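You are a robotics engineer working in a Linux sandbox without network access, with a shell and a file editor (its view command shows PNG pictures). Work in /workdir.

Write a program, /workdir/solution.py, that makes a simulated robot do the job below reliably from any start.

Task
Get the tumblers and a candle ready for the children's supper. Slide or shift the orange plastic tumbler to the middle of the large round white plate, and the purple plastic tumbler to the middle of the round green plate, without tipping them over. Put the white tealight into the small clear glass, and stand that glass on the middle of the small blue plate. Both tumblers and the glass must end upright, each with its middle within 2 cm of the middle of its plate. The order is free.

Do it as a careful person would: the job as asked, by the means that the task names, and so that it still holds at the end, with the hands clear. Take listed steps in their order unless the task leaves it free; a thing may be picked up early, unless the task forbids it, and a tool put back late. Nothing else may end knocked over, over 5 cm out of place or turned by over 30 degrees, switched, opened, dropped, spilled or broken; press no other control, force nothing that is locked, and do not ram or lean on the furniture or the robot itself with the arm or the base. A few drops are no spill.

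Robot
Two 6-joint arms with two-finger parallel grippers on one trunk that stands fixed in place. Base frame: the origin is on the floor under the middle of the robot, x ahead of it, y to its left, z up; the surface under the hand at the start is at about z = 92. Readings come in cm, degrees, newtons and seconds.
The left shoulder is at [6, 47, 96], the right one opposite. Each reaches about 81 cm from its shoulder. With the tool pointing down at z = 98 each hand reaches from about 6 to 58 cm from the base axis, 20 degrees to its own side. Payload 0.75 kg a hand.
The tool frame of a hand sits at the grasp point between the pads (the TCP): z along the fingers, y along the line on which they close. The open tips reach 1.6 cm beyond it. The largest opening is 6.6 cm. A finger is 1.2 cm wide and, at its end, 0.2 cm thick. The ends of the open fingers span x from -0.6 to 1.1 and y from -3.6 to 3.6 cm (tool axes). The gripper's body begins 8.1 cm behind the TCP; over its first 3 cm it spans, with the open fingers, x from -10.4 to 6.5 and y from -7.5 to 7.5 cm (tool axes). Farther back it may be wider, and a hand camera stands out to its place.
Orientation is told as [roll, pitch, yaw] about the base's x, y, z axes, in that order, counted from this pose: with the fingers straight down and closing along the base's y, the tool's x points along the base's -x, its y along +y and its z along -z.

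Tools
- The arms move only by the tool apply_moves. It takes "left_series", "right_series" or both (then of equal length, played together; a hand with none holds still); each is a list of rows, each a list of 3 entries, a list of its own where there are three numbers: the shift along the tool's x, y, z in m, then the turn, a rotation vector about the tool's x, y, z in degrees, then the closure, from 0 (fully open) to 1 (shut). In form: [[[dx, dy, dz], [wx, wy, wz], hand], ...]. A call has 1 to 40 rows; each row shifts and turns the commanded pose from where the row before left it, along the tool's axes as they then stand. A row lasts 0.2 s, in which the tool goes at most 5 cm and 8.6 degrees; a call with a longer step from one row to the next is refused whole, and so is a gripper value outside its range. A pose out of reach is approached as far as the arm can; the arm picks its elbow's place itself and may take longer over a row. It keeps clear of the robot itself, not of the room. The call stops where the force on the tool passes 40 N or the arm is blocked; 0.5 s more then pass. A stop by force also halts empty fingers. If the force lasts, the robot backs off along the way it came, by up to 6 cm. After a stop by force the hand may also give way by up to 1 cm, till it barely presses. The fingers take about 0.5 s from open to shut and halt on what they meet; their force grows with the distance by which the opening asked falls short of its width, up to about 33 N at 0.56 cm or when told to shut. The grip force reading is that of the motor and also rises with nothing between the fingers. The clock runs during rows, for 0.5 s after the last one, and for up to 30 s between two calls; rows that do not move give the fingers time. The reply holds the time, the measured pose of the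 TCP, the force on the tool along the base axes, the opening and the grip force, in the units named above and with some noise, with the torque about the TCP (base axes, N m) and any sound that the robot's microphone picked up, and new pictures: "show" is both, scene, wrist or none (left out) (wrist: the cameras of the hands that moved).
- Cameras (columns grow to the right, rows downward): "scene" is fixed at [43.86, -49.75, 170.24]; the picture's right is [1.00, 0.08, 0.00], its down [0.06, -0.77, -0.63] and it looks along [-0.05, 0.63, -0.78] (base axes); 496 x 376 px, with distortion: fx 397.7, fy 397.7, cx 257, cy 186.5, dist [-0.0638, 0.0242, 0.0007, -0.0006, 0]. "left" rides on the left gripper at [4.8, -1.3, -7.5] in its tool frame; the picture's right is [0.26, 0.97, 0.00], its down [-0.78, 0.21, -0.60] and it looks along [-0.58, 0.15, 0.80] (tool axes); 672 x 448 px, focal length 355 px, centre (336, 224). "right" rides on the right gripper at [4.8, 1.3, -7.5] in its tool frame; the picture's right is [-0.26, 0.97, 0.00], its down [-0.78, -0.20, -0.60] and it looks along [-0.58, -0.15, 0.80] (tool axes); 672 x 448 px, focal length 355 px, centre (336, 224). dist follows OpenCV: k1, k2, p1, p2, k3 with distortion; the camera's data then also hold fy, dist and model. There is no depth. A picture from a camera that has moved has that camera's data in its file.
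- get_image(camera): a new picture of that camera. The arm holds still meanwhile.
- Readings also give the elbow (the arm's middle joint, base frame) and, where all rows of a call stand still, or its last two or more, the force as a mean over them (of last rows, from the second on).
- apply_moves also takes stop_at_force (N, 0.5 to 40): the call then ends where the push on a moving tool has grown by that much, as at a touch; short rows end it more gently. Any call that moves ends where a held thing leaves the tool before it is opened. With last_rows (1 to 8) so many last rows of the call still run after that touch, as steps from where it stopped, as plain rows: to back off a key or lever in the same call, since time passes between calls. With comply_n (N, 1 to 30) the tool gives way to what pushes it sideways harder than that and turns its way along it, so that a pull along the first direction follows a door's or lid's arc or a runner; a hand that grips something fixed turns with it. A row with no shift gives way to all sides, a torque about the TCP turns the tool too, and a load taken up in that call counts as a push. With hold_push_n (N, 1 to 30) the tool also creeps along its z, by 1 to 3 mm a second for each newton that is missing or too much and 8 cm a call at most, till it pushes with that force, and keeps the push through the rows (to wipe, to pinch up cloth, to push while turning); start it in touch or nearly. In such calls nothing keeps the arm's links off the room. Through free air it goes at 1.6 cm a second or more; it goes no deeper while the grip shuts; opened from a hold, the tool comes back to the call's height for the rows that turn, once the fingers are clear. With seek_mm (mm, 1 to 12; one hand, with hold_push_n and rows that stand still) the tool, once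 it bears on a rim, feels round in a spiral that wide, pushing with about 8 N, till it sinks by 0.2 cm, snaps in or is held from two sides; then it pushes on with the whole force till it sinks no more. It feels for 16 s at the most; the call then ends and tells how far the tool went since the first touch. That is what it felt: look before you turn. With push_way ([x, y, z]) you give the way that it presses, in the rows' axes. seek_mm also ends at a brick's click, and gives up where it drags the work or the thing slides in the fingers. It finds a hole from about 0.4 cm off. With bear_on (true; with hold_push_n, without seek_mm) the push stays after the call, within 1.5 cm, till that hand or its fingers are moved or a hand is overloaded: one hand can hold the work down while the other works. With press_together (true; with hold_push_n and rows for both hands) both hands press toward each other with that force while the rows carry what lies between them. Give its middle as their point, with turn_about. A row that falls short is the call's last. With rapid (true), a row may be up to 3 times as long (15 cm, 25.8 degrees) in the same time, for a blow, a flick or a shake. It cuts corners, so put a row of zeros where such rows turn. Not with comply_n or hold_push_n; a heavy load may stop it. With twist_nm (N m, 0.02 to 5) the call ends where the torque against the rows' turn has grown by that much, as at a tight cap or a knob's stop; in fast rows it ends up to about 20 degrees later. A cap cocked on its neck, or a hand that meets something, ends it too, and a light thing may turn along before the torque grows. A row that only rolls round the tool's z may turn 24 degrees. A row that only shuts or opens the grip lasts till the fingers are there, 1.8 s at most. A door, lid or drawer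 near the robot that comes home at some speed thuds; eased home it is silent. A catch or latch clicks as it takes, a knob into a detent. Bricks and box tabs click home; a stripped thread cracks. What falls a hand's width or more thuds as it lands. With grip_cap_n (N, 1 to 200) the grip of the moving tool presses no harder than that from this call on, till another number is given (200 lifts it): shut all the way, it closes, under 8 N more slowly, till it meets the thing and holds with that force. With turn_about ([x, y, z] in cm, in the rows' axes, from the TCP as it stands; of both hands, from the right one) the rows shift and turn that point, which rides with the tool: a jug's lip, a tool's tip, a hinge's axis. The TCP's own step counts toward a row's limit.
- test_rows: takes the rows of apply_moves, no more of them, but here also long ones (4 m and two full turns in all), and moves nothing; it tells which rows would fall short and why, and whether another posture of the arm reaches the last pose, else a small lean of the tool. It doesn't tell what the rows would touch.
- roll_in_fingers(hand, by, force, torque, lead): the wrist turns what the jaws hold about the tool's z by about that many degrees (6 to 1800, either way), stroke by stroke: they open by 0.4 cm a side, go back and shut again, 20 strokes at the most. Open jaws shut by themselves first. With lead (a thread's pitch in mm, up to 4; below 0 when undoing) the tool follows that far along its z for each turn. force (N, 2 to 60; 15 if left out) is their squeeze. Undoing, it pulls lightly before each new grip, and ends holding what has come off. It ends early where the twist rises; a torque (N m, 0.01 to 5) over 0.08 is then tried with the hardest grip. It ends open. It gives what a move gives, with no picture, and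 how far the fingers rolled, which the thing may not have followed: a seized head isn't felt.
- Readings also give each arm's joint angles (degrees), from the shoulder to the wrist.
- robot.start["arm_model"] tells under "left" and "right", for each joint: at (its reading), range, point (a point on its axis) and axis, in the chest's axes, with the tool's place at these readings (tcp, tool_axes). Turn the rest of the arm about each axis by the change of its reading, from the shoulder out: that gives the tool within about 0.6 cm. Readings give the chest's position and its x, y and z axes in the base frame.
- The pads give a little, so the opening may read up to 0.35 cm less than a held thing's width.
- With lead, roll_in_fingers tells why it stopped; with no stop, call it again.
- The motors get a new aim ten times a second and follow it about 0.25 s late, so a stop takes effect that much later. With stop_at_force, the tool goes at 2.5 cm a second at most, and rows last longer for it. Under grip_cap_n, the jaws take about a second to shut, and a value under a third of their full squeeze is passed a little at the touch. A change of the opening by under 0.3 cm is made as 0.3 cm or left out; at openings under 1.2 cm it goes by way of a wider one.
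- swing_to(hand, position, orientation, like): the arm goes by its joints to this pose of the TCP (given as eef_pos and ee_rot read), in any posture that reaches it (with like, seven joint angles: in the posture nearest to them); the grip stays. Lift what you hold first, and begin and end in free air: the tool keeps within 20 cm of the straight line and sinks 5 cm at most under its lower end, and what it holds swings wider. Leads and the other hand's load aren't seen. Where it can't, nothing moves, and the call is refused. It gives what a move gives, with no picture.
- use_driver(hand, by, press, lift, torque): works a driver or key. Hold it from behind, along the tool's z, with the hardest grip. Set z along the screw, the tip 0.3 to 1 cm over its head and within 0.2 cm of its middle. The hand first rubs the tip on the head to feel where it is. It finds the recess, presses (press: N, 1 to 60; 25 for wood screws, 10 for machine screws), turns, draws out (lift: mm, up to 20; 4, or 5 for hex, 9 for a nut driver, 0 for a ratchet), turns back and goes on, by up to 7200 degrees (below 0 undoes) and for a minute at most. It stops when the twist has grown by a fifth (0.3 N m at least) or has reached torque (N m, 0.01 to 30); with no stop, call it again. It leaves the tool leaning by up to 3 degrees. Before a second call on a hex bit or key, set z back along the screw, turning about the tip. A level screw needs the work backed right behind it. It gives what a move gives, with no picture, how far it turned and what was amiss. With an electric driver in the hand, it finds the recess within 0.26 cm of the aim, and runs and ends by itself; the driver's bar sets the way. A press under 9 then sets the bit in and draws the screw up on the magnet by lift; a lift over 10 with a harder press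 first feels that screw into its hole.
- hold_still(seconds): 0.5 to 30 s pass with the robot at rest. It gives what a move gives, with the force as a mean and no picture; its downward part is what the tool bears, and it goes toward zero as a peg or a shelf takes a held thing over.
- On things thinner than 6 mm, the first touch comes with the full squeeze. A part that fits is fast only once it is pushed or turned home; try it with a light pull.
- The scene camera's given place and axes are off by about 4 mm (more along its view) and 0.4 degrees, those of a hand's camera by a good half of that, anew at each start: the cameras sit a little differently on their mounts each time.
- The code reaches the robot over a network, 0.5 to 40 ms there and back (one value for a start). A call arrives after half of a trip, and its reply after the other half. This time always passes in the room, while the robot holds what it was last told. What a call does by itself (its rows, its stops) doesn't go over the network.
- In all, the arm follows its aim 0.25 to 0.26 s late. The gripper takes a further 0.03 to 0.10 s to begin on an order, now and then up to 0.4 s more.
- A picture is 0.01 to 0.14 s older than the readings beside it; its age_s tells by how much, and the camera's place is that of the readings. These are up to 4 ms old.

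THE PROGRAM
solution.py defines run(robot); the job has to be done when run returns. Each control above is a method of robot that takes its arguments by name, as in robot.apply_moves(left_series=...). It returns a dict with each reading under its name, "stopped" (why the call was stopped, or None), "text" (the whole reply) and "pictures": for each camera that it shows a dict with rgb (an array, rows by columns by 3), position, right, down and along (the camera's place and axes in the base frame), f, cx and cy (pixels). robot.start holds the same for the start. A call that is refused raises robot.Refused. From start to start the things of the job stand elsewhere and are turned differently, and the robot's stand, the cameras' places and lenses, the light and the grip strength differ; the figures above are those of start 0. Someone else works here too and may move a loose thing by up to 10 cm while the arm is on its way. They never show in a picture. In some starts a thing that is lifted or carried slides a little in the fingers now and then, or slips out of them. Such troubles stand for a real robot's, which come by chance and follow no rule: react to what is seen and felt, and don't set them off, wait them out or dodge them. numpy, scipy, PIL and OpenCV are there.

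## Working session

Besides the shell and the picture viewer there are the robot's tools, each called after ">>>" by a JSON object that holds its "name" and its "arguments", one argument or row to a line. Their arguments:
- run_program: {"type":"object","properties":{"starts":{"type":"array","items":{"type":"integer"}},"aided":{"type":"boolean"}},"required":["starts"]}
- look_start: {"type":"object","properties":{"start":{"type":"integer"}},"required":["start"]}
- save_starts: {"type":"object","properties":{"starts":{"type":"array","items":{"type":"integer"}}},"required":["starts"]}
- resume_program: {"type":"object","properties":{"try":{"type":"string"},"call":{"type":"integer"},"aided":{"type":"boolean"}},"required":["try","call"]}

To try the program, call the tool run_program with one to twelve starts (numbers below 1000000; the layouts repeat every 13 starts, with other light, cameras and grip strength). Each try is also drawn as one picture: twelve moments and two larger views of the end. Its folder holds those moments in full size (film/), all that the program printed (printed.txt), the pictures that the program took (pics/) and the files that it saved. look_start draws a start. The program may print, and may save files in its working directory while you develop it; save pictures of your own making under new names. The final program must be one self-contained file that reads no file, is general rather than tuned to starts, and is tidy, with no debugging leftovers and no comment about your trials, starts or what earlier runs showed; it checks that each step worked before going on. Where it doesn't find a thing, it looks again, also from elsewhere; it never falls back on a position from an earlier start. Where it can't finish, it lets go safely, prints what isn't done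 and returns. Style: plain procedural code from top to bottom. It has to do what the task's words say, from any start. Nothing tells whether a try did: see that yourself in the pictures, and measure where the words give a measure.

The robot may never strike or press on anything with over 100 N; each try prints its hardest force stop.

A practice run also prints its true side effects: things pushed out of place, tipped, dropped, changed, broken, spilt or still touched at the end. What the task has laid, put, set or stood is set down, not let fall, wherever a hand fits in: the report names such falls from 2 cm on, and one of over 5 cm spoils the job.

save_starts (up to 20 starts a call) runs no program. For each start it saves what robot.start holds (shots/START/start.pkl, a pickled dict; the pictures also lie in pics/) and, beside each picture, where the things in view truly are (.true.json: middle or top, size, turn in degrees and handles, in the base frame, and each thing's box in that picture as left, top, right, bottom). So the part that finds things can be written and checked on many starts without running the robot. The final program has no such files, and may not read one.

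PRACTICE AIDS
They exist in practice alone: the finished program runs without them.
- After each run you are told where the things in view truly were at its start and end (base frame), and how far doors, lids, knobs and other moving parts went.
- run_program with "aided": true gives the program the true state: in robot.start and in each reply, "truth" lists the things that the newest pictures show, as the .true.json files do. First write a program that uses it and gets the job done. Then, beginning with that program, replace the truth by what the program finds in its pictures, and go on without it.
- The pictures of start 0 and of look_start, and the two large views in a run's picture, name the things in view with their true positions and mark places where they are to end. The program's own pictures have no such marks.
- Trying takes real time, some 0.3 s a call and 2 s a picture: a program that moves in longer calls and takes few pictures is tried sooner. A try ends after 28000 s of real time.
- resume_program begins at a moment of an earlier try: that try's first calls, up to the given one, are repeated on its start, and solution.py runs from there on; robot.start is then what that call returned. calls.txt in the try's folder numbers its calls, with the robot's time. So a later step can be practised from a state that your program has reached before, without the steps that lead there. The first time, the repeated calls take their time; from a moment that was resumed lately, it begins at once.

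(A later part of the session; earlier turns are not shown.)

View /workdir/dev/m.png

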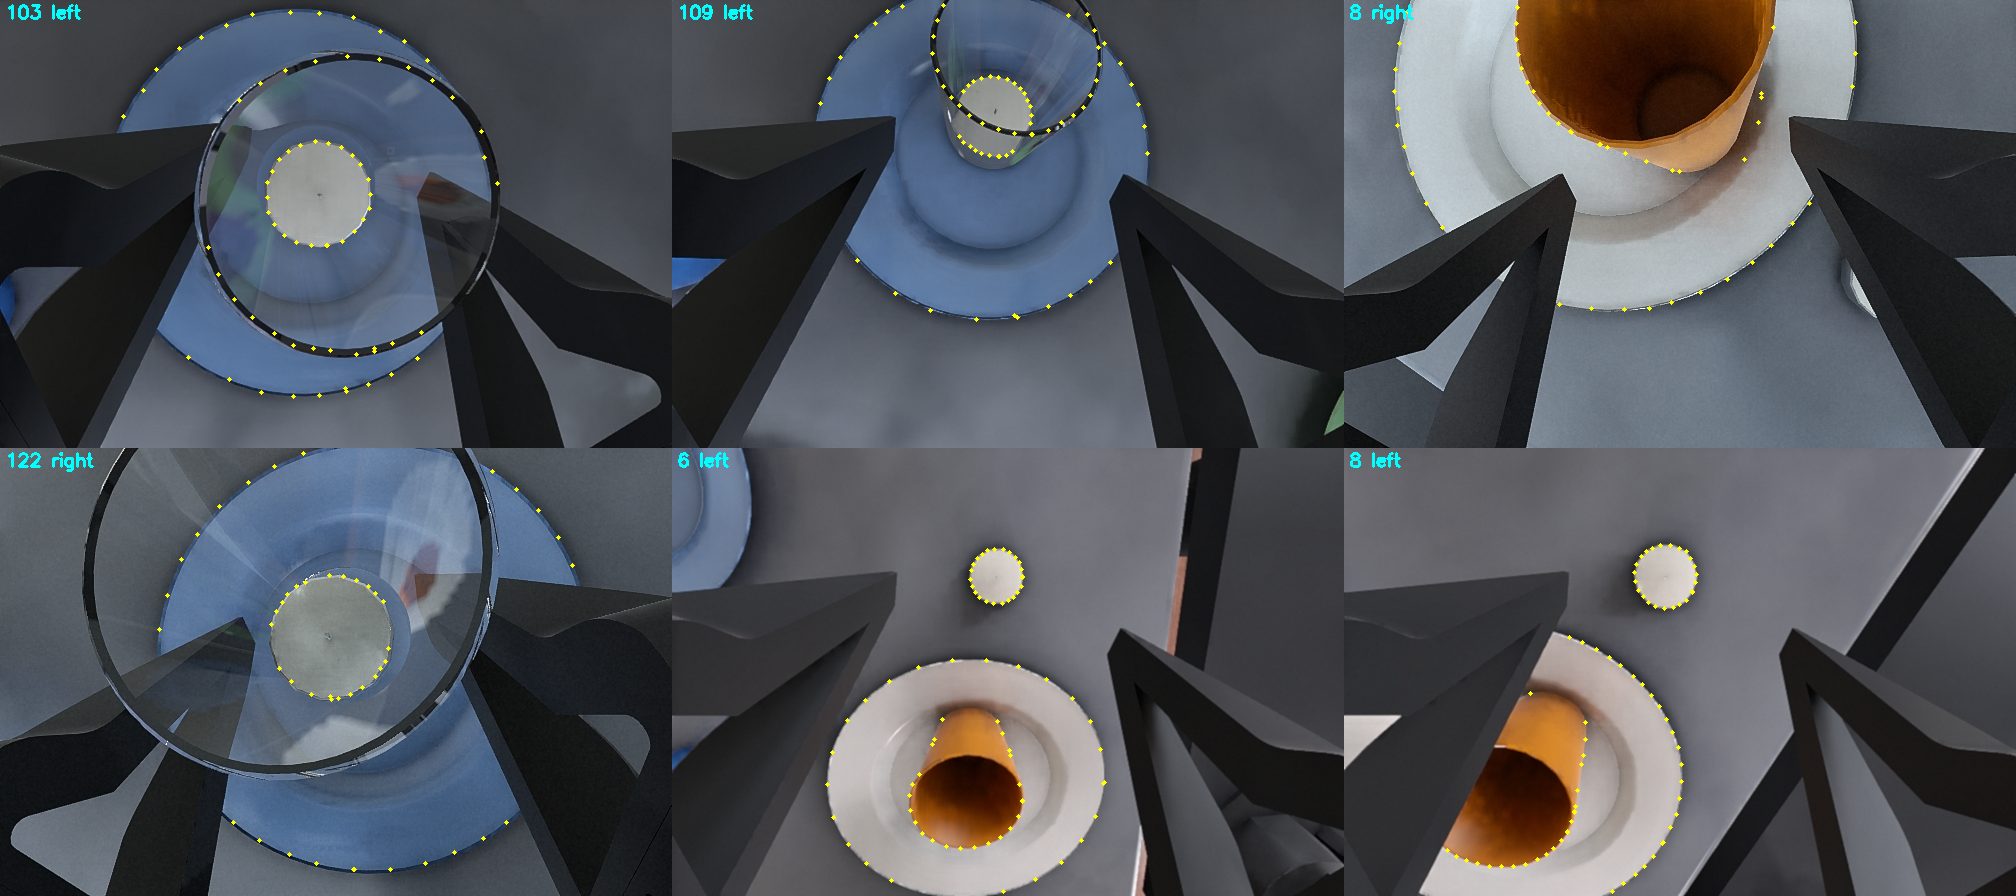

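```bash
cd /workdir; wc -l dev/sol.py; sed -n 1,420p dev/sol.py
```

```text
1095 dev/sol.py
"""Centre the two tumblers on their plates, put the tealight into the glass and stand the glass on the blue plate.

Lengths are in cm and angles in degrees. Every picture refines one map, which holds the places of the things
together with the errors of the arms' joint readings. A "spot" is a pose of a hand with a level closing axis:
x, y, z of the middle of the fingertips, the bearing of the camera's side, and the fingers' lean to that bearing.
"""
import itertools

import cv2
import numpy as np
from scipy.ndimage import map_coordinates
from scipy.optimize import least_squares
from scipy.spatial.transform import Rotation

COUNTER, WALL, PLATE_FLOOR, GLASS_FLOOR = 92.0, 82.0, 0.5, 0.9
PLATES, TUMBLERS = ('white', 'green', 'blue'), ('orange', 'purple', 'spare')
GOAL = {'orange': 'white', 'purple': 'green', 'tealight': 'glass', 'glass': 'blue'}
TITLE = {'orange': 'orange tumbler', 'purple': 'purple tumbler', 'tealight': 'tealight', 'glass': 'glass',
         'white': 'white plate', 'green': 'green plate', 'blue': 'blue plate'}
NEIGHBOUR = {'orange': 'white', 'white': 'orange', 'purple': 'green', 'green': 'purple',
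             'tealight': 'glass', 'glass': 'tealight', 'blue': 'blue'}
# Outline by which a thing is seen: lowest height, radius there, greatest height, radius there.
SHAPE = {'white': (1.95, 11.5, 2.2, 11.5), 'green': (1.9, 10.0, 2.2, 10.0), 'blue': (2.0, 8.8, 2.2, 8.8),
         'orange': (0.0, 2.6, 8.55, 3.5), 'purple': (0.0, 2.6, 8.55, 3.5), 'spare': (0.0, 2.6, 8.55, 3.5),
         'glass': (7.95, 2.9, 8.0, 2.9), 'tealight': (1.45, 1.86, 1.5, 1.86)}
# Grasp: how far the tips pass the axis, stand-off (back, up), opening before and after, width held, force, how far
# the thing has slid down for each cm that the opening grows, and its grips (height over the foot, lean), best first.
TUMBLER_GRASP = {'depth': 1.2, 'off': (6.5, 0), 'before': 6.6, 'after': 6.6, 'width': 5.9, 'force': 10, 'slide': 4.8,
                 'grips': [(3.2, 40), (3.2, 45), (3.2, 35), (5.0, 50)]}
GRASP = {'orange': TUMBLER_GRASP, 'purple': TUMBLER_GRASP,
         'glass': {'depth': 1.0, 'off': (6.5, 0), 'before': 6.6, 'after': 6.6, 'width': 5.5, 'force': 15, 'slide': 9.3,
                   'grips': [(3.4, 40), (3.4, 45), (3.4, 35), (4.0, 47), (4.5, 50), (5.3, 52), (6.1, 54), (6.1, 57), (6.1, 60), (6.1, 45)]},
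         'tealight': {'depth': 0, 'off': (0, 3.6), 'before': 5.4, 'after': 4.2, 'width': 3.7, 'force': 12, 'slide': 0,
                      'grips': [(0.9, lean) for lean in (0, -8, 8, -15, 15, -22, 22, -28, 28)]}}
TEALIGHT_DROP_HEIGHT = 6.9

SIDE = {'left': -1, 'right': 1}
SHOULDER = {'left': np.array([6.0, 47.0, 96.0]), 'right': np.array([6.0, -47.0, 96.0])}
UPPER_ARM, FOREARM, HAND, ELBOW_KINK = 30.58, 29.96, 20.0, 11.31
FRICTION = np.array([0.1, 0.7, 0.45, 0.15, 0.3, 0.12])
WIDEST = 6.6
TIP, CAMERA = np.array([0.36, 0.0, 1.65]), np.array([4.8, 0.0, -7.5])
# One finger in the tool frame, y counted from its pad: its edge as the camera sees it, and its two convex parts.
FINGER_EDGE = np.array([[1.44, 1.61, -1.5], [0.87, 0.03, 1.68], [-0.14, 0.0, 1.62], [-1.98, 0.5, -3.5]])
FINGER_PARTS = [np.array([[0.87, 0, 1.7], [-0.14, 0, 1.65], [1.8, 2.4, -3.1], [1.9, 0.45, -3.8], [-2.6, 0.7, -5.2], [-2, 2.6, -4.5]]),
                np.array([[2.7, 0.55, -4.6], [2.7, 2.6, -4.5], [3.2, 0.6, -5.6], [3.2, 2.7, -5.6], [0, 0.6, -6], [0, 2.7, -6]])]
# Boxes round the rest of the hand, as ranges of x, y and z: rail, camera, bracket, wrist.
HAND_BOXES = [((-2, 2), (-7.5, 7.5), (-11.5, -8.1)), ((2, 6.5), (-3.5, 3.5), (-9.5, -7)),
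              ((-11.2, -2), (-2.2, 2.2), (-13, -9.6)), ((-3.5, 3.5), (-3.5, 3.5), (-23, -11))]
BODY_POINTS = np.array([point for box in HAND_BOXES
                        for point in itertools.product(*(np.linspace(a, b, 2 + int((b - a) / 3)) for a, b in box))])

# Where the map keeps what: joint offsets and shift of each arm, turn and shift of the scene camera, feet of the things.
SLOT = {'left': np.arange(0, 9), 'right': np.arange(9, 18), 'scene': np.arange(18, 24),
        **{name: np.arange(24 + 3 * k, 27 + 3 * k) for k, name in enumerate(SHAPE)}}
ARM_DOUBT = [0.7, 0.7, 0.7, 4.5, 4.5, 4.5, 1.2, 1.2, 1.2]


# ---------------------------------------------------------------- arm geometry

def about_z(angle):
    c, s = np.cos(np.radians(angle)), np.sin(np.radians(angle))
    return np.array([[c, -s, 0], [s, c, 0], [0, 0, 1]])


def about_y(angle):
    c, s = np.cos(np.radians(angle)), np.sin(np.radians(angle))
    return np.array([[c, 0, s], [0, 1, 0], [-s, 0, c]])


def wrapped(angle):
    return (angle + 180) % 360 - 180


def read_joints(reading, hand):
    j, side = reading[hand + '_joint angles'], SIDE[hand]
    return np.array([side * j[0], j[1] + ELBOW_KINK, j[3] - ELBOW_KINK, side * j[4], j[5], side * j[6]])


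def read_pose(reading, hand):
    turn = Rotation.from_euler('xyz', reading[hand + '_ee_rot'], degrees=True).as_matrix()
    return np.array(reading[hand + '_eef_pos'], float), turn @ about_y(180)


def forward(hand, q):
    upper = about_z(q[0]) @ about_y(q[1])
    fore = upper @ about_y(q[2])
    axes = fore @ about_z(q[3]) @ about_y(q[4]) @ about_z(q[5])
    return SHOULDER[hand] + UPPER_ARM * upper[:, 2] + FOREARM * fore[:, 2] + HAND * axes[:, 2], axes


def inverse(hand, position, axes):
    """Joint angles for a tool pose; out of reach, the elbow comes out straight."""
    w = position - HAND * axes[:, 2] - SHOULDER[hand]
    bend = np.arccos(np.clip((w @ w - UPPER_ARM ** 2 - FOREARM ** 2) / (2 * UPPER_ARM * FOREARM), -1, 1))
    pitch = np.arctan2(np.hypot(w[0], w[1]), w[2]) - np.arctan2(FOREARM * np.sin(bend), UPPER_ARM + FOREARM * np.cos(bend))
    arm = np.degrees([np.arctan2(w[1], w[0]), pitch, bend])
    m = (about_z(arm[0]) @ about_y(arm[1] + arm[2])).T @ axes
    return np.r_[arm, np.degrees([np.arctan2(m[1, 2], m[0, 2]), np.arccos(np.clip(m[2, 2], -1, 1)), np.arctan2(m[2, 1], -m[2, 0])])]


def steepest_wrist(roll):
    """How far the wrist may bend at this roll with the hand still clear of the forearm."""
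    return np.interp(np.abs(roll), [70, 110, 145], [122, 112, 98])


def joint_room(q):
    """Degrees left to the nearest joint limit or stretched or folded pose."""
    return min(78 - q[1], q[1] + 35, q[2] - 12.5, 145 - q[2], 170 - abs(q[3]), q[4] - 10, steepest_wrist(q[5]) - q[4], 172 - abs(q[5]))


def true_pose(state, hand, q):
    position, axes = forward(hand, q + state[SLOT[hand][:6]])
    return position + state[SLOT[hand][6:]], axes


def hand_pose(world, hand):
    return true_pose(world['state'], hand, read_joints(world['now'], hand))


def attitude(bearing, lean):
    return about_z(bearing) @ about_y(180 - lean) @ about_z(180)


def joints_for(world, hand, spot):
    """The joint readings that put a hand at a spot; at the end of its reach it leans a little more."""
    errors = world['state'][SLOT[hand]]
    for more in np.arange(0, 4.5, 0.5):
        axes = attitude(spot[3], spot[4] + more * np.sign(spot[4]))
        q = wrapped(inverse(hand, spot[:3] - axes @ TIP - errors[6:], axes) - errors[:6])
        if q[2] > 16.5:
            break
    return q


def spot_of(world, hand):
    position, axes = hand_pose(world, hand)
    bearing = np.degrees(np.arctan2(-axes[0, 1], axes[1, 1])) + 180
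    lean = np.degrees(np.arctan2(axes[:, 2] @ about_z(bearing)[:, 0], -axes[2, 2]))
    return np.r_[position + axes @ TIP, wrapped(bearing), lean]


def backed(spot, back, up=0.0):
    """The spot drawn back along the fingers and raised."""
    return spot + np.r_[[0, 0, up] - back * attitude(*spot[3:])[:, 2], 0, 0]


# ---------------------------------------------------------------- finding things in one picture

def to_pixels(view, points):
    p = (points - view['origin']) @ view['axes']
    xy = p[..., :2] / np.maximum(p[..., 2:], 0.05)
    r2 = np.minimum((xy ** 2).sum(-1, keepdims=True), 2.0)
    return xy * (1 + view['dist'][0] * r2 + view['dist'][1] * r2 ** 2) * view['focal'] + view['centre']


def to_rays(view, pixels):
    xy = seen = (pixels - view['centre']) / view['focal']
    for _ in range(4):
        r2 = (xy ** 2).sum(-1, keepdims=True)
        xy = seen / (1 + view['dist'][0] * r2 + view['dist'][1] * r2 ** 2)
    return np.concatenate([xy, np.ones_like(r2)], -1)


def on_level(origin, rays, level):
    return origin[:2] + rays[..., :2] * (level - origin[2]) / np.minimum(rays[..., 2:], -0.02)


def sample(image, pixels):
    if image.ndim == 3:
        return np.stack([sample(image[..., k], pixels) for k in range(image.shape[2])], -1)
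    return map_coordinates(image, [pixels[..., 1] - 0.5, pixels[..., 0] - 0.5], order=1, mode='nearest')


def camera_of(picture):
    axes = Rotation.from_matrix(np.array([picture['right'], picture['down'], picture['along']], float).T).as_matrix()
    return {'origin': np.array(picture['position'], float), 'axes': axes, 'dist': picture.get('dist', [0, 0]),
            'focal': np.array([picture['f'], picture.get('fy', picture['f'])]), 'centre': np.array([picture['cx'], picture['cy']])}


def finger_points(points, opening, side):
    return (points + [0, opening / 2, 0]) * [1, side, 1]


def mount_error(reading, hand):
    """How far a hand's camera sits off its given place, in tool axes, from where the fingers show."""
    picture = reading['pictures'][hand]
    view, (position, axes) = camera_of(picture), read_pose(reading, hand)
    corners = [finger_points(FINGER_EDGE, reading[hand + '_opening'], side)[::-side] for side in (-1, 1)]
    edges = np.array([[a + (b - a) * f, a + (b - a) * (f + 0.01)]
                      for line in corners for a, b in zip(line, line[1:]) for f in np.linspace(0.1, 0.9, 10)])
    light = cv2.GaussianBlur(np.log(picture['rgb'].mean(2, dtype=np.float32) + 10), (0, 0), 0.9)
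    error = np.zeros(3)
    for step, count, blur in ((0.1, 9, 2.5), (0.03, 4, 1.0), (0.01, 3, 0.5)):
        gx, gy = (cv2.GaussianBlur(cv2.Sobel(light, -1, *order) / 8, (0, 0), blur) for order in ((1, 0), (0, 1)))
        trials = error + step * np.array(list(itertools.product(range(-count, count + 1), repeat=3)))
        at, ahead = (to_pixels(view, position + (edges[:, k] - trials[:, None]) @ axes.T) for k in (0, 1))
        along = (ahead - at) / np.linalg.norm(ahead - at, axis=-1, keepdims=True)
        error = trials[np.clip(sample(gx, at) * along[..., 1] - sample(gy, at) * along[..., 0], -0.05, 0.1).mean(1).argmax()]
    return error


def crests(strength, angle, least, free):
    """Places and normals of the ridge lines of a filter's response."""
    rows, cols = np.nonzero((strength > least) & free)
    at, middle = np.stack([cols, rows], -1) + 0.5, strength[rows, cols]
    normal = np.stack([np.cos(angle[rows, cols]), np.sin(angle[rows, cols])], -1)
    before, after = sample(strength, at - normal), sample(strength, at + normal)
    top = (middle > before) & (middle >= after)
    shift = 0.5 * (before - after)[top] / (before + after - 2 * middle)[top]
    return at[top] + shift[:, None] * normal[top], normal[top]


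def colour_classes(colour):
    """Which things a colour fits, counted from that of the counter."""
    red, blue, light = colour.T
    return {'green': (red < -0.1) & (blue < -0.12) & (light > -0.7),
            'blue': (red < -0.07) & (red > -0.33) & (blue > 0.085) & (blue < 0.33) & (light > -0.35),
            'spare': (red < -0.35) & (blue > 0.25),
            'purple': (red > 0.1) & (blue > 0.2),
            'orange': (red > 0.15) & (red - blue > 0.45),
            'white': (np.hypot(red - 0.04, blue + 0.07) < 0.13) & (light > -0.1),
            'tealight': (np.hypot(red - 0.02, blue + 0.08) < 0.11) & (light > 0.2)}


def free_pixels(view, size, tool, opening):
    """The part of a picture that the hand's own fingers do not cover."""
    hidden = np.ones(size, np.uint8)
    hidden[1:-1, 1:-1] = 0
    for side, part in itertools.product((-1, 1), FINGER_PARTS if tool else []):
        corners = to_pixels(view, tool[0] + finger_points(part, opening, side) @ tool[1].T)
        cv2.fillConvexPoly(hidden, cv2.convexHull(corners.astype(np.int32)), 1)
    return cv2.dilate(hidden, np.ones((7, 7), np.uint8)) == 0


def log_colour(rgb):
    """Redness, blueness and lightness, on a scale where a camera's cast and brightness are mere shifts."""
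    log = np.log(rgb + 10)
    return np.dstack([log[..., 0] - log[..., 1], log[..., 2] - log[..., 1], log.mean(2)])


def edge_marks(rgb, colour, free):
    """For each coloured thing, the edge points that have its colour on one side, with normals to that side."""
    gx, gy = cv2.Sobel(rgb, -1, 1, 0) / 8, cv2.Sobel(rgb, -1, 0, 1) / 8
    xx, yy, xy = (gx * gx).sum(2), (gy * gy).sum(2), (gx * gy).sum(2)
    at, normal = crests(np.sqrt(xx + yy), 0.5 * np.arctan2(2 * xy, xx - yy), 4.0, free)
    at, normal = np.vstack([at, at]), np.vstack([normal, -normal])
    inner, outer = sample(colour, at + 3 * normal), sample(colour, at - 3 * normal)
    inside, outside, marks = colour_classes(inner), colour_classes(outer), {}
    for name in inside:
        keep = inside[name] & (inner[:, 2] - outer[:, 2] > 0.18 if name in ('white', 'tealight') else ~outside[name])
        marks[name] = at[keep], normal[keep]
    return marks


def rim_marks(rgb, free, width):
    """Points on thin dark lines, as the rim of a clear glass makes them."""
    light = cv2.GaussianBlur(np.log(rgb.mean(2, dtype=np.float32) + 10), (0, 0), width)
    xx, yy, xy = (cv2.Sobel(light, -1, *order) / 4 for order in ((2, 0), (0, 2), (1, 1)))
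    depth = (0.5 * (xx + yy) + np.hypot(0.5 * (xx - yy), xy)) * width ** 2
    at, normal = crests(depth, 0.5 * np.arctan2(2 * xy, xx - yy), 0.022, free)
    sides = np.stack([sample(light, at + side * 2.5 * width * normal) for side in (-1, 1)]) - sample(light, at)
    keep = (sides.min(0) > 0.04) & (sides.min(0) > 0.25 * sides.max(0))
    return np.vstack([at[keep], at[keep]]), np.vstack([normal[keep], -normal[keep]])


def misfit(origin, rays, name, foot):
    """Angle in radians by which each ray misses the outline of an upright thing, and the outward direction there."""
    low, r_low, high, r_high = SHAPE[name]
    slope = rays[:, :2] / np.minimum(rays[:, 2:], -0.02)
    start = origin[:2] - foot[:2] + slope * (foot[2] - origin[2])
    taper = (r_high - r_low) / (high - low)
    run = np.linalg.norm(slope, axis=1) + 1e-9
    along = (start * slope).sum(1) / run
    across = np.sqrt(np.maximum((start ** 2).sum(1) - along ** 2, 0))
    height = np.clip((across * taper / np.sqrt(np.maximum(run ** 2 - taper ** 2, 1e-9)) - along) / run, low, high)
    radial = start + slope * height[:, None]
    radius = np.linalg.norm(radial, axis=1) + 1e-9
    outward = radial / radius[:, None]
    distance = np.abs(origin[2] - foot[2] - height) * np.sqrt(1 + run ** 2) + 1e-6
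    return (radius - r_low - taper * (height - low)) / distance / np.sqrt(1 + (outward * slope).sum(1) ** 2), outward


def candidates(view, name, level, around, reach):
    """The likeliest middles of a thing's top circle, each with its apparent scale, by voting."""
    (at, normal), (high, radius) = view['marks'][name], SHAPE[name][2:]
    point, beside, within = (on_level(view['origin'], to_rays(view, pixels) @ view['axes'].T, level + high)
                             for pixels in (at, at + normal[:, ::-1] * [1, -1], at + normal))
    length = np.linalg.norm(beside - point, axis=1)
    inward = (beside - point)[:, ::-1] * [1, -1] / (length[:, None] + 1e-9)
    inward *= np.sign(((within - point) * inward).sum(1))[:, None]
    cell, corner, scales = radius / 10, around - reach, np.geomspace(0.8, 1.25, 7)
    size = (2 * reach / cell).astype(int)
    votes = np.stack([cv2.GaussianBlur(np.histogram2d(*((point + scale * radius * inward - corner) / cell).T, size, [[0, k] for k in size],
                                                      weights=np.minimum(length, 2 * cell) / (2 * np.pi * scale * radius))[0], (0, 0), 1.3)
                      for scale in scales])
    best, found = votes.max(0), []
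    while len(found) < 3 and best.max() > 0.006:
        i, j = np.unravel_index(best.argmax(), best.shape)
        found.append((corner + (np.array([i, j]) + 0.5) * cell, scales[votes[:, i, j].argmax()]))
        best[max(i - 5, 0):i + 6, max(j - 5, 0):j + 6] = 0
    return found


def tilted(view, change):
    turn = Rotation.from_rotvec([change[0], change[1], 0], degrees=True).as_matrix()
    return {**view, 'origin': view['origin'] + [0, 0, change[2]], 'axes': turn @ view['axes']}


def coverage(view, name, foot, outward):
    """The share of a thing's outline on which marks were met, and that share of its part in sight."""
    low, r_low, high, r_high = SHAPE[name]
    angle = (np.arange(36) + 0.5) * np.pi / 18
    ring = np.stack([np.cos(angle), np.sin(angle), 0 * angle], -1)
    upper, lower = foot + ring * r_high + [0, 0, high], foot + ring * r_low + [0, 0, low]
    ray = upper - view['origin']
    is_upper = (ray * ring).sum(1) / np.minimum(ray[:, 2], -0.01) < (r_high - r_low) / (high - low)
    outline = np.where(is_upper[:, None], upper, lower)
    pixels = to_pixels(view, outline)
    in_sight = sample(view['free'].astype(np.float32), pixels) > 0.5
    for other, other_foot in view['solid'].items():
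        if other != name and other_foot[2] + SHAPE[other][2] > foot[2] + high + 0.8:
            in_sight &= misfit(view['origin'], outline - view['origin'], other, other_foot)[0] > 0
    arc = np.linalg.norm(np.roll(pixels, 1, 0) - pixels, axis=1)
    hits = np.bincount((np.arctan2(outward[:, 1], outward[:, 0]) // (np.pi / 18)).astype(int) % 36, minlength=36)
    met = hits >= 0.3 * np.minimum(arc, np.median(arc))
    return met.sum() / 36, met.sum() / max((in_sight | met).sum(), 1)


def fit_outline(view, name, level, xy, scale, doubt):
    """Fit a thing's outline to the marks near a candidate, letting the camera's tilt and height give by about doubt."""
    (at, normal), (high, radius) = view['marks'][name], SHAPE[name][2:]
    rays, nudged = to_rays(view, at), to_rays(view, at + normal)
    steep = 0.55 / (rays ** 2).sum(1)

    def pixels_off(x, some):
        camera = tilted(view, x)
        miss, outward = misfit(camera['origin'], some @ camera['axes'].T, name, np.r_[x[3:], level])
        return miss * view['focal'][0], outward

    drop = view['origin'][2] - level - high
    x = np.r_[0, 0, drop / scale - drop, view['origin'][:2] + (xy - view['origin'][:2]) / scale]
    per_cm = view['focal'][0] / np.linalg.norm(np.r_[xy, level + high] - view['origin'])
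    fine = np.hypot(1.2, 0.06 * per_cm)
    for gate in (*np.hypot(fine, np.array([0.2, 0.08, 0.025, 0]) * radius * per_cm), None):
        miss, outward = pixels_off(x, rays)
        near = (np.abs(miss) < (gate or fine)) & (miss - pixels_off(x, nudged)[0] > steep)
        if near.sum() < 12:
            return None
        if gate:
            some = rays[near][::1 + near.sum() // 150]
            x = least_squares(lambda y: np.r_[pixels_off(y, some)[0] * 3 / gate, np.repeat(y[:3] / doubt, 9) / 2],
                              x, loss='soft_l1', max_nfev=8).x
    camera = tilted(view, x)
    share, of_visible = coverage(camera, name, np.r_[x[3:], level], outward[near])
    to_top = view['axes'] @ camera['axes'].T @ (np.r_[x[3:], level + high] - camera['origin'])
    order = np.argsort(np.arctan2(outward[near, 1], outward[near, 0]))
    return {'xy': on_level(view['origin'], to_top, level + high), 'share': share, 'of_visible': of_visible,
            'rays': rays[near][order[np.linspace(0, len(order) - 1, 24).astype(int)]],
            'blur': np.hypot(1.0, 0.1 * per_cm) / view['focal'][0],
            'score': share + of_visible - 0.02 * ((x[:3] / doubt) ** 2).sum()}


# ---------------------------------------------------------------- the map

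def new_world(start):
    state = np.r_[np.zeros(24), np.ravel([[50, 0, COUNTER + PLATE_FLOOR * (name in ('orange', 'purple'))] for name in SHAPE])]
    doubt = np.r_[ARM_DOUBT, ARM_DOUBT, [0.4] * 3, [0.5] * 3, [40, 40, 0.05] * len(SHAPE)]
    return {'state': state, 'cover': np.diag(doubt ** 2), 'known': set(), 'now': start, 'held': None, 'failed': [],
            'adrift': set(), 'hunch': {}, 'counter': {camera: [] for camera in ('scene', *SIDE)},
            'mount': {hand: mount_error(start, hand) for hand in SIDE},
            'aim': {hand: inverse(hand, *read_pose(start, hand)) for hand in SIDE},
            'way': {hand: np.zeros(6) for hand in SIDE}, 'closure': {hand: 0.0 for hand in SIDE},
            'looked': {hand: read_joints(start, hand) for hand in SIDE}}


def foot_of(world, name):
    return world['state'][SLOT[name]]


def expect(world, name, foot, sideways, upward):
    """Forget what was measured of a thing and expect its foot here, within so much."""
    k = SLOT[name]
    world['state'][k] = foot
    world['cover'][k, :] = world['cover'][:, k] = 0
    world['cover'][k, k] = np.square([sideways, sideways, upward])


def camera_pose(world, camera, given, state):
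    """Where a camera truly is, for one state of the map."""
    if camera == 'scene':
        errors = state[SLOT['scene']]
        return given['origin'] + errors[3:], Rotation.from_rotvec(errors[:3], degrees=True).as_matrix() @ given['axes']
    q = read_joints(world['now'], camera)
    (read, read_axes), (position, axes) = forward(camera, q), true_pose(state, camera, q)
    turn = axes @ read_axes.T
    return position + turn @ (given['origin'] - read) + axes @ world['mount'][camera], turn @ given['axes']


def refit(world, camera, given, fits, loose):
    """The map's state, covariance and misfit after one picture, if the things in loose may have been moved."""
    prior, state, cover = world['state'], world['state'].copy(), world['cover'].copy()
    for name, fit in fits.items():
        state[SLOT[name][:2]] = fit['xy']
        cover[SLOT[name][:2], SLOT[name][:2]] += 36 * (name in loose)

    def residuals(x):
        origin, axes = camera_pose(world, camera, given, x)
        return np.concatenate([misfit(origin, fit['rays'] @ axes.T, name, x[SLOT[name]])[0] / fit['blur'] for name, fit in fits.items()])

    for _ in range(4):
        miss = residuals(state)
        slopes = np.zeros((len(miss), len(state)))
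        for k in np.concatenate([SLOT[name] for name in (camera, *fits)]):
            slopes[:, k] = (residuals(state + 1e-4 * (np.arange(len(state)) == k)) - miss) / 1e-4
        surprise = slopes @ (state - prior) - miss
        weight = np.linalg.inv(slopes @ cover @ slopes.T + np.eye(len(miss)))
        gain = cover @ slopes.T @ weight
        state = prior + gain @ surprise
    cover -= gain @ slopes @ cover
```

```bash
cd /workdir; sed -n 420,780p dev/sol.py
```

```text
    cover -= gain @ slopes @ cover
    return state, (cover + cover.T) / 2, surprise @ weight @ surprise - 0.15 * len(miss)


def is_plain(view, name, fit):
    """Whether an outline is complete enough to tell a thing's place without knowing it beforehand."""
    if name not in ('glass', 'tealight', 'white'):
        return fit['share'] > 0.45 and fit['of_visible'] > 0.62 and fit['score'] > 1.15
    crowded = name != 'white' and any(np.linalg.norm(fit['xy'] - foot[:2]) < 3 + SHAPE[name][3]
                                      for other, foot in view['solid'].items() if other in TUMBLERS)
    least = 0.45 if name == 'white' or view['origin'][2] < COUNTER + 45 else 0.72
    return fit['share'] > least and fit['of_visible'] > 0.75 and fit['score'] > 1.3 and not crowded


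def find_things(world, view, doubt):
    """The best outline of each thing in a view; a poor one is usable only where the thing was expected."""
    fits = {}
    for name in SHAPE:
        foot, known = foot_of(world, name), name in world['known']
        around, reach = (foot[:2], np.array([16, 16])) if known else (np.array([50, -5]), np.array([32, 60]))
        starts = candidates(view, name, foot[2], around, reach)
        if known and all(np.linalg.norm(xy - foot[:2]) > 0.5 for xy, _ in starts):
            starts.append((foot[:2], 1.0))
        for fit in filter(None, [fit_outline(view, name, foot[2], xy, scale, doubt) for xy, scale in starts]):
            fit['plain'] = is_plain(view, name, fit)
            expected = known and np.linalg.norm(fit['xy'] - foot[:2]) < 1.5 + doubt[0]
            fit['score'] += 0.3 * expected
            fit['usable'] = fit['plain'] or expected and fit['share'] > (0.45 if name == world['held'] else 0.25) and fit['of_visible'] > 0.55
            fits[name] = max(fits.get(name, fit), fit, key=lambda each: (each['usable'], each['score']))
    return fits


def counter_colour(world, camera, view, colour):
    """The colour of the bare counter in a camera, over all its pictures so far."""
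    pixels = 6 * np.argwhere(view['free'][::6, ::6])[:, ::-1] + 0.5
    rays = to_rays(view, pixels) @ view['axes'].T
    bare = (np.abs(on_level(view['origin'], rays, COUNTER) - [53, -13]) < [25, 32]).all(1)
    for name, foot in view['solid'].items():
        bare &= misfit(view['origin'], rays, name, foot)[0] > 0.02
    if bare.sum() > 200:
        world['counter'][camera].append(np.median(sample(colour, pixels[bare]), 0))
    return np.median(world['counter'][camera] or [[-0.05, 0.08, 4.65]], 0)


def observe(world, camera, picture):
    """Take a picture into the map; returns the names of the things seen in it."""
    given, tool, opening, k = camera_of(picture), None, None, SLOT[camera]
    if camera in SIDE:
        q = read_joints(world['now'], camera)
        travel, world['looked'][camera] = np.abs(q - world['looked'][camera]).max(), q
        world['cover'][k, k] += (np.array([0.3, 0.3, 0.3, 1, 1, 1, 0.2, 0.2, 0.2]) * min(0.1 + 0.01 * travel, 0.6)) ** 2
        tool, opening = hand_pose(world, camera), world['now'][camera + '_opening']
    origin, axes = camera_pose(world, camera, given, world['state'])
    view = {**given, 'origin': origin, 'axes': axes, 'solid': {name: foot_of(world, name) for name in world['known'] - {'glass'}}}
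    free = view['free'] = free_pixels(view, picture['rgb'].shape[:2], tool, opening)
    rim_width = float(np.clip(0.075 * picture['f'] / max(origin[2] - COUNTER - 6, 5), 0.9, 3.0))
    smooth = cv2.GaussianBlur(picture['rgb'].astype(np.float32), (0, 0), 0.9)
    colour = log_colour(smooth)
    colour -= counter_colour(world, camera, view, colour)
    view['marks'] = {**edge_marks(smooth, colour, free), 'glass': rim_marks(picture['rgb'], free, rim_width)}
    unsure = np.sqrt(world['cover'][k, k].max())
    fits = find_things(world, view, np.array([1, 1, 0.45]) + unsure * np.array([0.5, 0.5, 0.15]))
    for name in [name for name, fit in fits.items() if not fit['usable']]:
        hunch = fits.pop(name)
        if name not in world['known'] and hunch['score'] > 1.2:
            world['hunch'][name] = hunch['xy']

    loose = set()
    while fits:
        state, cover, strain = refit(world, camera, given, fits, loose)
        trials = {name: refit(world, camera, given, fits, loose | {name})[2] for name in fits if name not in loose and strain > 15}
        odd = min(trials, key=trials.get, default=None)
        if odd is None or trials[odd] > strain - 12:
            world['state'], world['cover'] = state, cover
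            break
        if fits[odd]['plain']:
            loose.add(odd)
        else:
            del fits[odd]
    world['known'] |= set(fits)
    return set(fits)


# ---------------------------------------------------------------- clearance and planning

def hand_points(opening):
    """Points on the hand in the tool frame, and the gap that each must keep."""
    blade = FINGER_PARTS[0]
    finger = np.vstack([*FINGER_PARTS, *(blade[[0, 1, 0, 1]] + f * (blade[2:] - blade[[0, 1, 0, 1]])[[0, 2, 1, 3]] for f in (0.33, 0.67))])
    fingers = np.vstack([finger_points(finger, opening, side) for side in (-1, 1)])
    return np.vstack([fingers, BODY_POINTS]), np.r_[np.full(len(fingers), 0.2), np.full(len(BODY_POINTS), 0.9)]


def gaps(world, points, ignore, wider=0.0):
    """How far each point is from the counter, the wall and the known things."""
    least = np.minimum(points[:, 2] - COUNTER, WALL - points[:, 0])
    for name in world['known'] - set(ignore):
        foot, (high, radius) = foot_of(world, name), SHAPE[name][2:]
        out = np.linalg.norm(points[:, :2] - foot[:2], axis=1)
        if name in PLATES:
            high = np.interp(out, [0.62 * radius, 0.85 * radius], [PLATE_FLOOR, high])
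        beside, above = out - radius - wider, points[:, 2] - foot[2] - high
        least = np.minimum(least, np.hypot(np.maximum(beside, 0), np.maximum(above, 0)) + np.minimum(np.maximum(beside, above), 0))
    return least


def clearance(world, hand, q, opening=WIDEST, ignore=()):
    position, axes = true_pose(world['state'], hand, q)
    points, keep = hand_points(opening)
    return (gaps(world, position + points @ axes.T, ignore) - keep).min()


def raised(world, hand, q, height=15):
    """The pose with the whole arm lifted at the shoulder until the hand is so high over the counter."""
    position = true_pose(world['state'], hand, q)[0]
    rise = max(COUNTER + height - position[2], 0) / np.linalg.norm(position[:2] - SHOULDER[hand][:2])
    return q - [0, np.degrees(rise), 0, 0, 0, 0]


def lookout(world, hand, name, spot, height):
    """A high pose before a grasp, with the wrist bent as far as it takes to have the thing in the picture."""
    q = raised(world, hand, joints_for(world, hand, backed(spot, *GRASP[name]['off'])), height)
    for _ in range(7):
        position, axes = true_pose(world['state'], hand, q)
        ray = (foot_of(world, name) - position) @ axes - CAMERA
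        if ray[0] < -0.24 * ray[2] or abs(q[5]) > 60:
            break
        q[4] = min(q[4] + 3, steepest_wrist(q[5]))
    return q


def grasp_offset(name, height, lean):
    """From a thing's foot to the fingertips, in axes that turn with the bearing."""
    return GRASP[name]['depth'] * attitude(0, lean)[:, 2] + [0, 0, height]


def spot_at(foot, offset, bearing, lean):
    return np.r_[foot + about_z(bearing) @ offset, bearing, lean]


def foot_at(spot, offset):
    return spot[:3] - about_z(spot[3]) @ offset


def goal_of(world, name):
    """Where a thing's foot is to be when the fingers let go."""
    return foot_of(world, GOAL[name]) + [0, 0, TEALIGHT_DROP_HEIGHT if name == 'tealight' else PLATE_FLOOR]


def apart(a, b):
    return np.linalg.norm(a[:2] - b[:2])


def site_cost(world, hand, name, spot):
    """How awkward it is to bring the open hand to a spot and away again; infinite where it can't be done."""
    at, off = joints_for(world, hand, spot), joints_for(world, hand, backed(spot, *GRASP[name]['off']))
    room = min(joint_room(at), joint_room(off))
    if room < 0 or np.abs(at - off).max() > 35:
        return np.inf
    ignore = (name, 'glass') if name == 'tealight' and spot[2] > COUNTER + 5 else (name,)
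    gap = min(clearance(world, hand, q, GRASP[name]['before'], ignore) for q in (at, off, (off + raised(world, hand, off)) / 2))
    across = abs(np.sin(np.radians(spot[3] - at[0])))
    return 6 / min(room + 1, 15) + 2 / min(gap + 0.3, 3) + 0.5 * across if gap > 0 else np.inf


def sites(world, hand, name, foot, offset, lean):
    """All workable spots that put a thing's foot at a place, each with its cost."""
    spots = [spot_at(foot, offset, bearing, lean) for bearing in range(-180, 180, 10)]
    costs = [site_cost(world, hand, name, spot) for spot in spots]
    return [(cost, spot) for cost, spot in zip(costs, spots) if np.isfinite(cost)]


def places(world, hand, name, goal, offset, lean, leeway):
    """The sites at a goal and, where the arm hardly reaches it, those that leave the glass up to leeway short of it."""
    found, nearer = [], np.r_[(SHOULDER[hand] - goal)[:2], 0] / apart(SHOULDER[hand], goal)
    for short in (0, 0.7, 1.5, 2.3) if name == 'glass' else (0,):
        if short <= max(leeway, 0) and all(cost > 1.6 for cost, _ in found):
            found += [(cost + 1.3 * short, spot) for cost, spot in sites(world, hand, name, goal + short * nearer, offset, lean)]
    return found


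def load_points(name):
    """Points round the lower part of a thing, from its foot."""
    angle = np.linspace(0, 2 * np.pi, 12, endpoint=False)
    rim = np.stack([np.cos(angle), np.sin(angle), 0 * angle], -1)
    return np.vstack([rim * SHAPE[name][1], rim * SHAPE[name][3] + [0, 0, min(SHAPE[name][2], 4)]])


def carry_route(world, hand, name, offset, start, end):
    """The spots of the lowest level way between two spots that is clear for the hand and its load, or None."""
    shift = np.r_[end[:3] - start[:3], wrapped(end[3] - start[3]), 0]
    spots = start + np.outer(np.linspace(0, 1, 2 + int(max(apart(start, end) / 2, abs(shift[3]) / 15))), shift)
    ignore = (name, 'tealight') if name == 'glass' else (name,)
    for lift in (1.0, 1.6, 3.0, 3.6, 5.0, 10.0):
        spots[:, 2] = end[2] + lift
        if gaps(world, np.vstack([foot_at(spot, offset) + load_points(name) for spot in spots]), ignore, wider=0.6).min() < 0.9:
            continue
        path = [joints_for(world, hand, spot) for spot in spots]
        if min(map(joint_room, path)) < 0 or np.abs(np.diff(path, axis=0)).max() > 35:
            return None
        if all(clearance(world, hand, q, GRASP[name]['width'], ignore) > 0.4 for q in path):
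            return spots
    return None


def plan_move(world, name, goal):
    """The hand, offset and grasp spot that suit both taking a thing and putting it at a goal, or None."""
    foot, best, least = foot_of(world, name), None, np.inf
    for (rank, (height, lean)), hand in itertools.product(enumerate(GRASP[name]['grips']), SIDE):
        offset, options = grasp_offset(name, height, lean), []
        ends = places(world, hand, name, goal, offset, lean, apart(foot, goal) - 0.6)
        for (pick_cost, pick), (end_cost, end) in itertools.product(sites(world, hand, name, foot, offset, lean) if ends else [], ends):
            q = joints_for(world, hand, pick)
            turn, come = (np.abs(q - other).max() for other in (joints_for(world, hand, end), read_joints(world['now'], hand)))
            failures = sum(tried == (name, hand) and abs(wrapped(bearing - pick[3])) < 15 for tried, bearing in world['failed'])
            if turn < 150:
                options.append((pick_cost + end_cost + 0.2 * rank + failures + 0.003 * min(come, 100)
                                + 0.005 * (turn + abs(wrapped(pick[3] - end[3]))), pick, end))
        for cost, pick, end in sorted(options, key=lambda option: option[0])[:20]:
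            route = carry_route(world, hand, name, offset, pick, end) if cost < least else None
            if route is not None:
                # A thing that slides down should land before its rim leaves the fingers.
                cost += 2.5 * max(height + route[0, 2] - end[2] + 1 - SHAPE[name][2], 0)
                if cost < least:
                    best, least = (hand, offset, pick), cost
    return best


def free_places(world, name):
    """Places on the bare counter to which a thing could be moved, the handiest for both arms first."""
    grid = [np.array([x, y, COUNTER]) for x in range(31, 50, 2) for y in range(-30, 31, 2)]
    free = [place for place in grid if apart(place, foot_of(world, name)) > 4
            and all(apart(place, foot_of(world, other)) > SHAPE[other][3] + SHAPE[name][3] + (0.7 if other in PLATES else 3.5)
                    for other in world['known'] - {name})]
    return sorted(free, key=lambda place: apart(place, np.array([31, foot_of(world, 'blue')[1]])))


# ---------------------------------------------------------------- moving

def command(robot, world, hand, control, **arguments):
    """Call a control that moves a hand; returns whether it ran to its end."""
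    try:
        world['now'] = control(**arguments)
    except robot.Refused:
        world['now'] = {**robot.hold_still(seconds=0.5), 'stopped': 'refused'}
    if 'out of reach' in world['now']['text']:
        world['adrift'].add(hand)
    if world['now']['stopped']:
        world['aim'][hand], world['way'][hand] = read_joints(world['now'], hand), np.zeros(6)
    return not world['now']['stopped']


def anchor(robot, world, hand):
    """Aim the arm at the pose that it has, so that the rows start from a known aim."""
    now = world['now']
    world['adrift'].discard(hand)
    world['aim'][hand], world['way'][hand] = inverse(hand, *read_pose(now, hand)), np.zeros(6)
    command(robot, world, hand, lambda **pose: robot.swing_to(hand=hand, **pose),
            position=now[hand + '_eef_pos'], orientation=now[hand + '_ee_rot'], like=now[hand + '_joint angles'])


def send(robot, world, hand, rows, **options):
    return all(command(robot, world, hand, robot.apply_moves, **{hand + '_series': rows[first:first + 40]}, **options)
               for first in range(0, len(rows), 40))


def rows_between(hand, start, end, step, closure):
    """Rows that turn the joints evenly from start to end, none longer than step."""
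    count = 1
    while True:
        poses = [forward(hand, q) for q in np.linspace(start, end, count + 1)]
        moves = [(a[1].T @ (b[0] - a[0]), Rotation.from_matrix(a[1].T @ b[1]).as_rotvec(degrees=True)) for a, b in zip(poses, poses[1:])]
        excess = max(max(np.linalg.norm(shift) / step, np.linalg.norm(turn) / 8) for shift, turn in moves)
        if excess <= 1:
            return [[(shift / 100).tolist(), turn.tolist(), closure] for shift, turn in moves]
        count = int(np.ceil(count * excess))


def run_path(robot, world, hand, path, step, slack=False):
    """Take the joints through a list of poses, aiming each ahead by what its friction holds back."""
    here, aim, way, rows = read_joints(world['now'], hand), world['aim'][hand], world['way'][hand], []
    sag = np.clip(aim - here - FRICTION * way, -5, 5)
    for start, end in zip([here, *path], path):
        way = np.where(np.abs(end - start) > 0.12, np.sign(end - start), 0 if slack else way)
        lead = sag + FRICTION * way
        if np.abs(start + lead - aim).max() > 0.05:
            rows += rows_between(hand, aim, start + lead, 3.0, world['closure'][hand])
        aim = end + lead
        rows += rows_between(hand, start + lead, aim, step, world['closure'][hand])
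    world['aim'][hand], world['way'][hand] = aim, way
    return send(robot, world, hand, rows)


def staggered(path):
    """The path in small steps that move the shoulder and the elbow in turn, first the one that lifts the hand."""
    steps = []
    for start, end in zip(path, path[1:]):
        shift, poses = end - start, np.linspace(start, end, 2 + int(np.abs(end - start)[1:3].min() / 1.3))
        for a, b in zip(poses, poses[1:]):
            between = (a + b) / 2
            between[1:3] = np.minimum(a, b)[1:3]
            steps += [between, b] if shift[1] * shift[2] < 0 else [b]
    return steps


def follow(robot, world, hand, path, step):
    """Run a path. In a stretched arm the friction of two joints adds up to a force stop, so that goes on by one at a time."""
    if run_path(robot, world, hand, path, step):
        return True
    here = read_joints(world['now'], hand)
    if 'force' not in world['now']['stopped'] or here[2] > 55:
        return False
    nearest = np.abs(np.array(path) - here).max(1).argmin()
    return run_path(robot, world, hand, staggered([here, *path[min(nearest + 1, len(path) - 1):]]), step, slack=True)


def is_at(world, hand, spot, within):
    """Whether the fingertips are at a spot: within so much along the closing axis, and twice that otherwise."""
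    off = spot_of(world, hand) - spot
    return np.linalg.norm(about_z(-spot[3]) @ off[:3] / [2, 1, 2]) < within and abs(off[4]) < 5


def glide(robot, world, hand, spot, step, within, tries=4):
    """Move to a nearby spot and correct what the soft joints leave over."""
    goal = joints_for(world, hand, spot)
    if joint_room(goal) < -2.5 or np.abs(goal - read_joints(world['now'], hand)).max() > 60:
        return False
    for _ in range(tries):
        if is_at(world, hand, spot, within):
            break
        if not follow(robot, world, hand, [goal], step):
            return False
    return True


def travel(robot, world, hand, goal):
    """Rise, and swing over the things to a high pose."""
    start = raised(world, hand, read_joints(world['now'], hand))
    if hand in world['adrift'] and follow(robot, world, hand, [start], 3.5):
        anchor(robot, world, hand)
    share = np.linspace(0, 1, 3 + int(np.abs(goal - start).max() / 20))
    for arch in range(0, 25, 4):
        path = start + np.outer(share, goal - start) - np.outer(np.sin(np.pi * share), [0, arch, 0, 0, 0, 0])
        path[1:-1, 4] = np.minimum(path[1:-1, 4], steepest_wrist(path[1:-1, 5]))
        if min(clearance(world, hand, q) for q in path[1:-1]) > 3:
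            break
    return follow(robot, world, hand, list(path), 3.5)


def park(robot, world, hand):
    """Take a hand out of the way, to its own side."""
    q = read_joints(world['now'], hand)
    goal = np.array([-4 * SIDE[hand], -24, 90, 0, 92, q[5]])
    if np.linalg.norm(forward(hand, q)[0] - forward(hand, goal)[0]) > 6:
        travel(robot, world, hand, goal)


def reach_over(robot, world, hand, goal):
    for other in set(SIDE) - {hand}:
        park(robot, world, other)
    return travel(robot, world, hand, goal)
```

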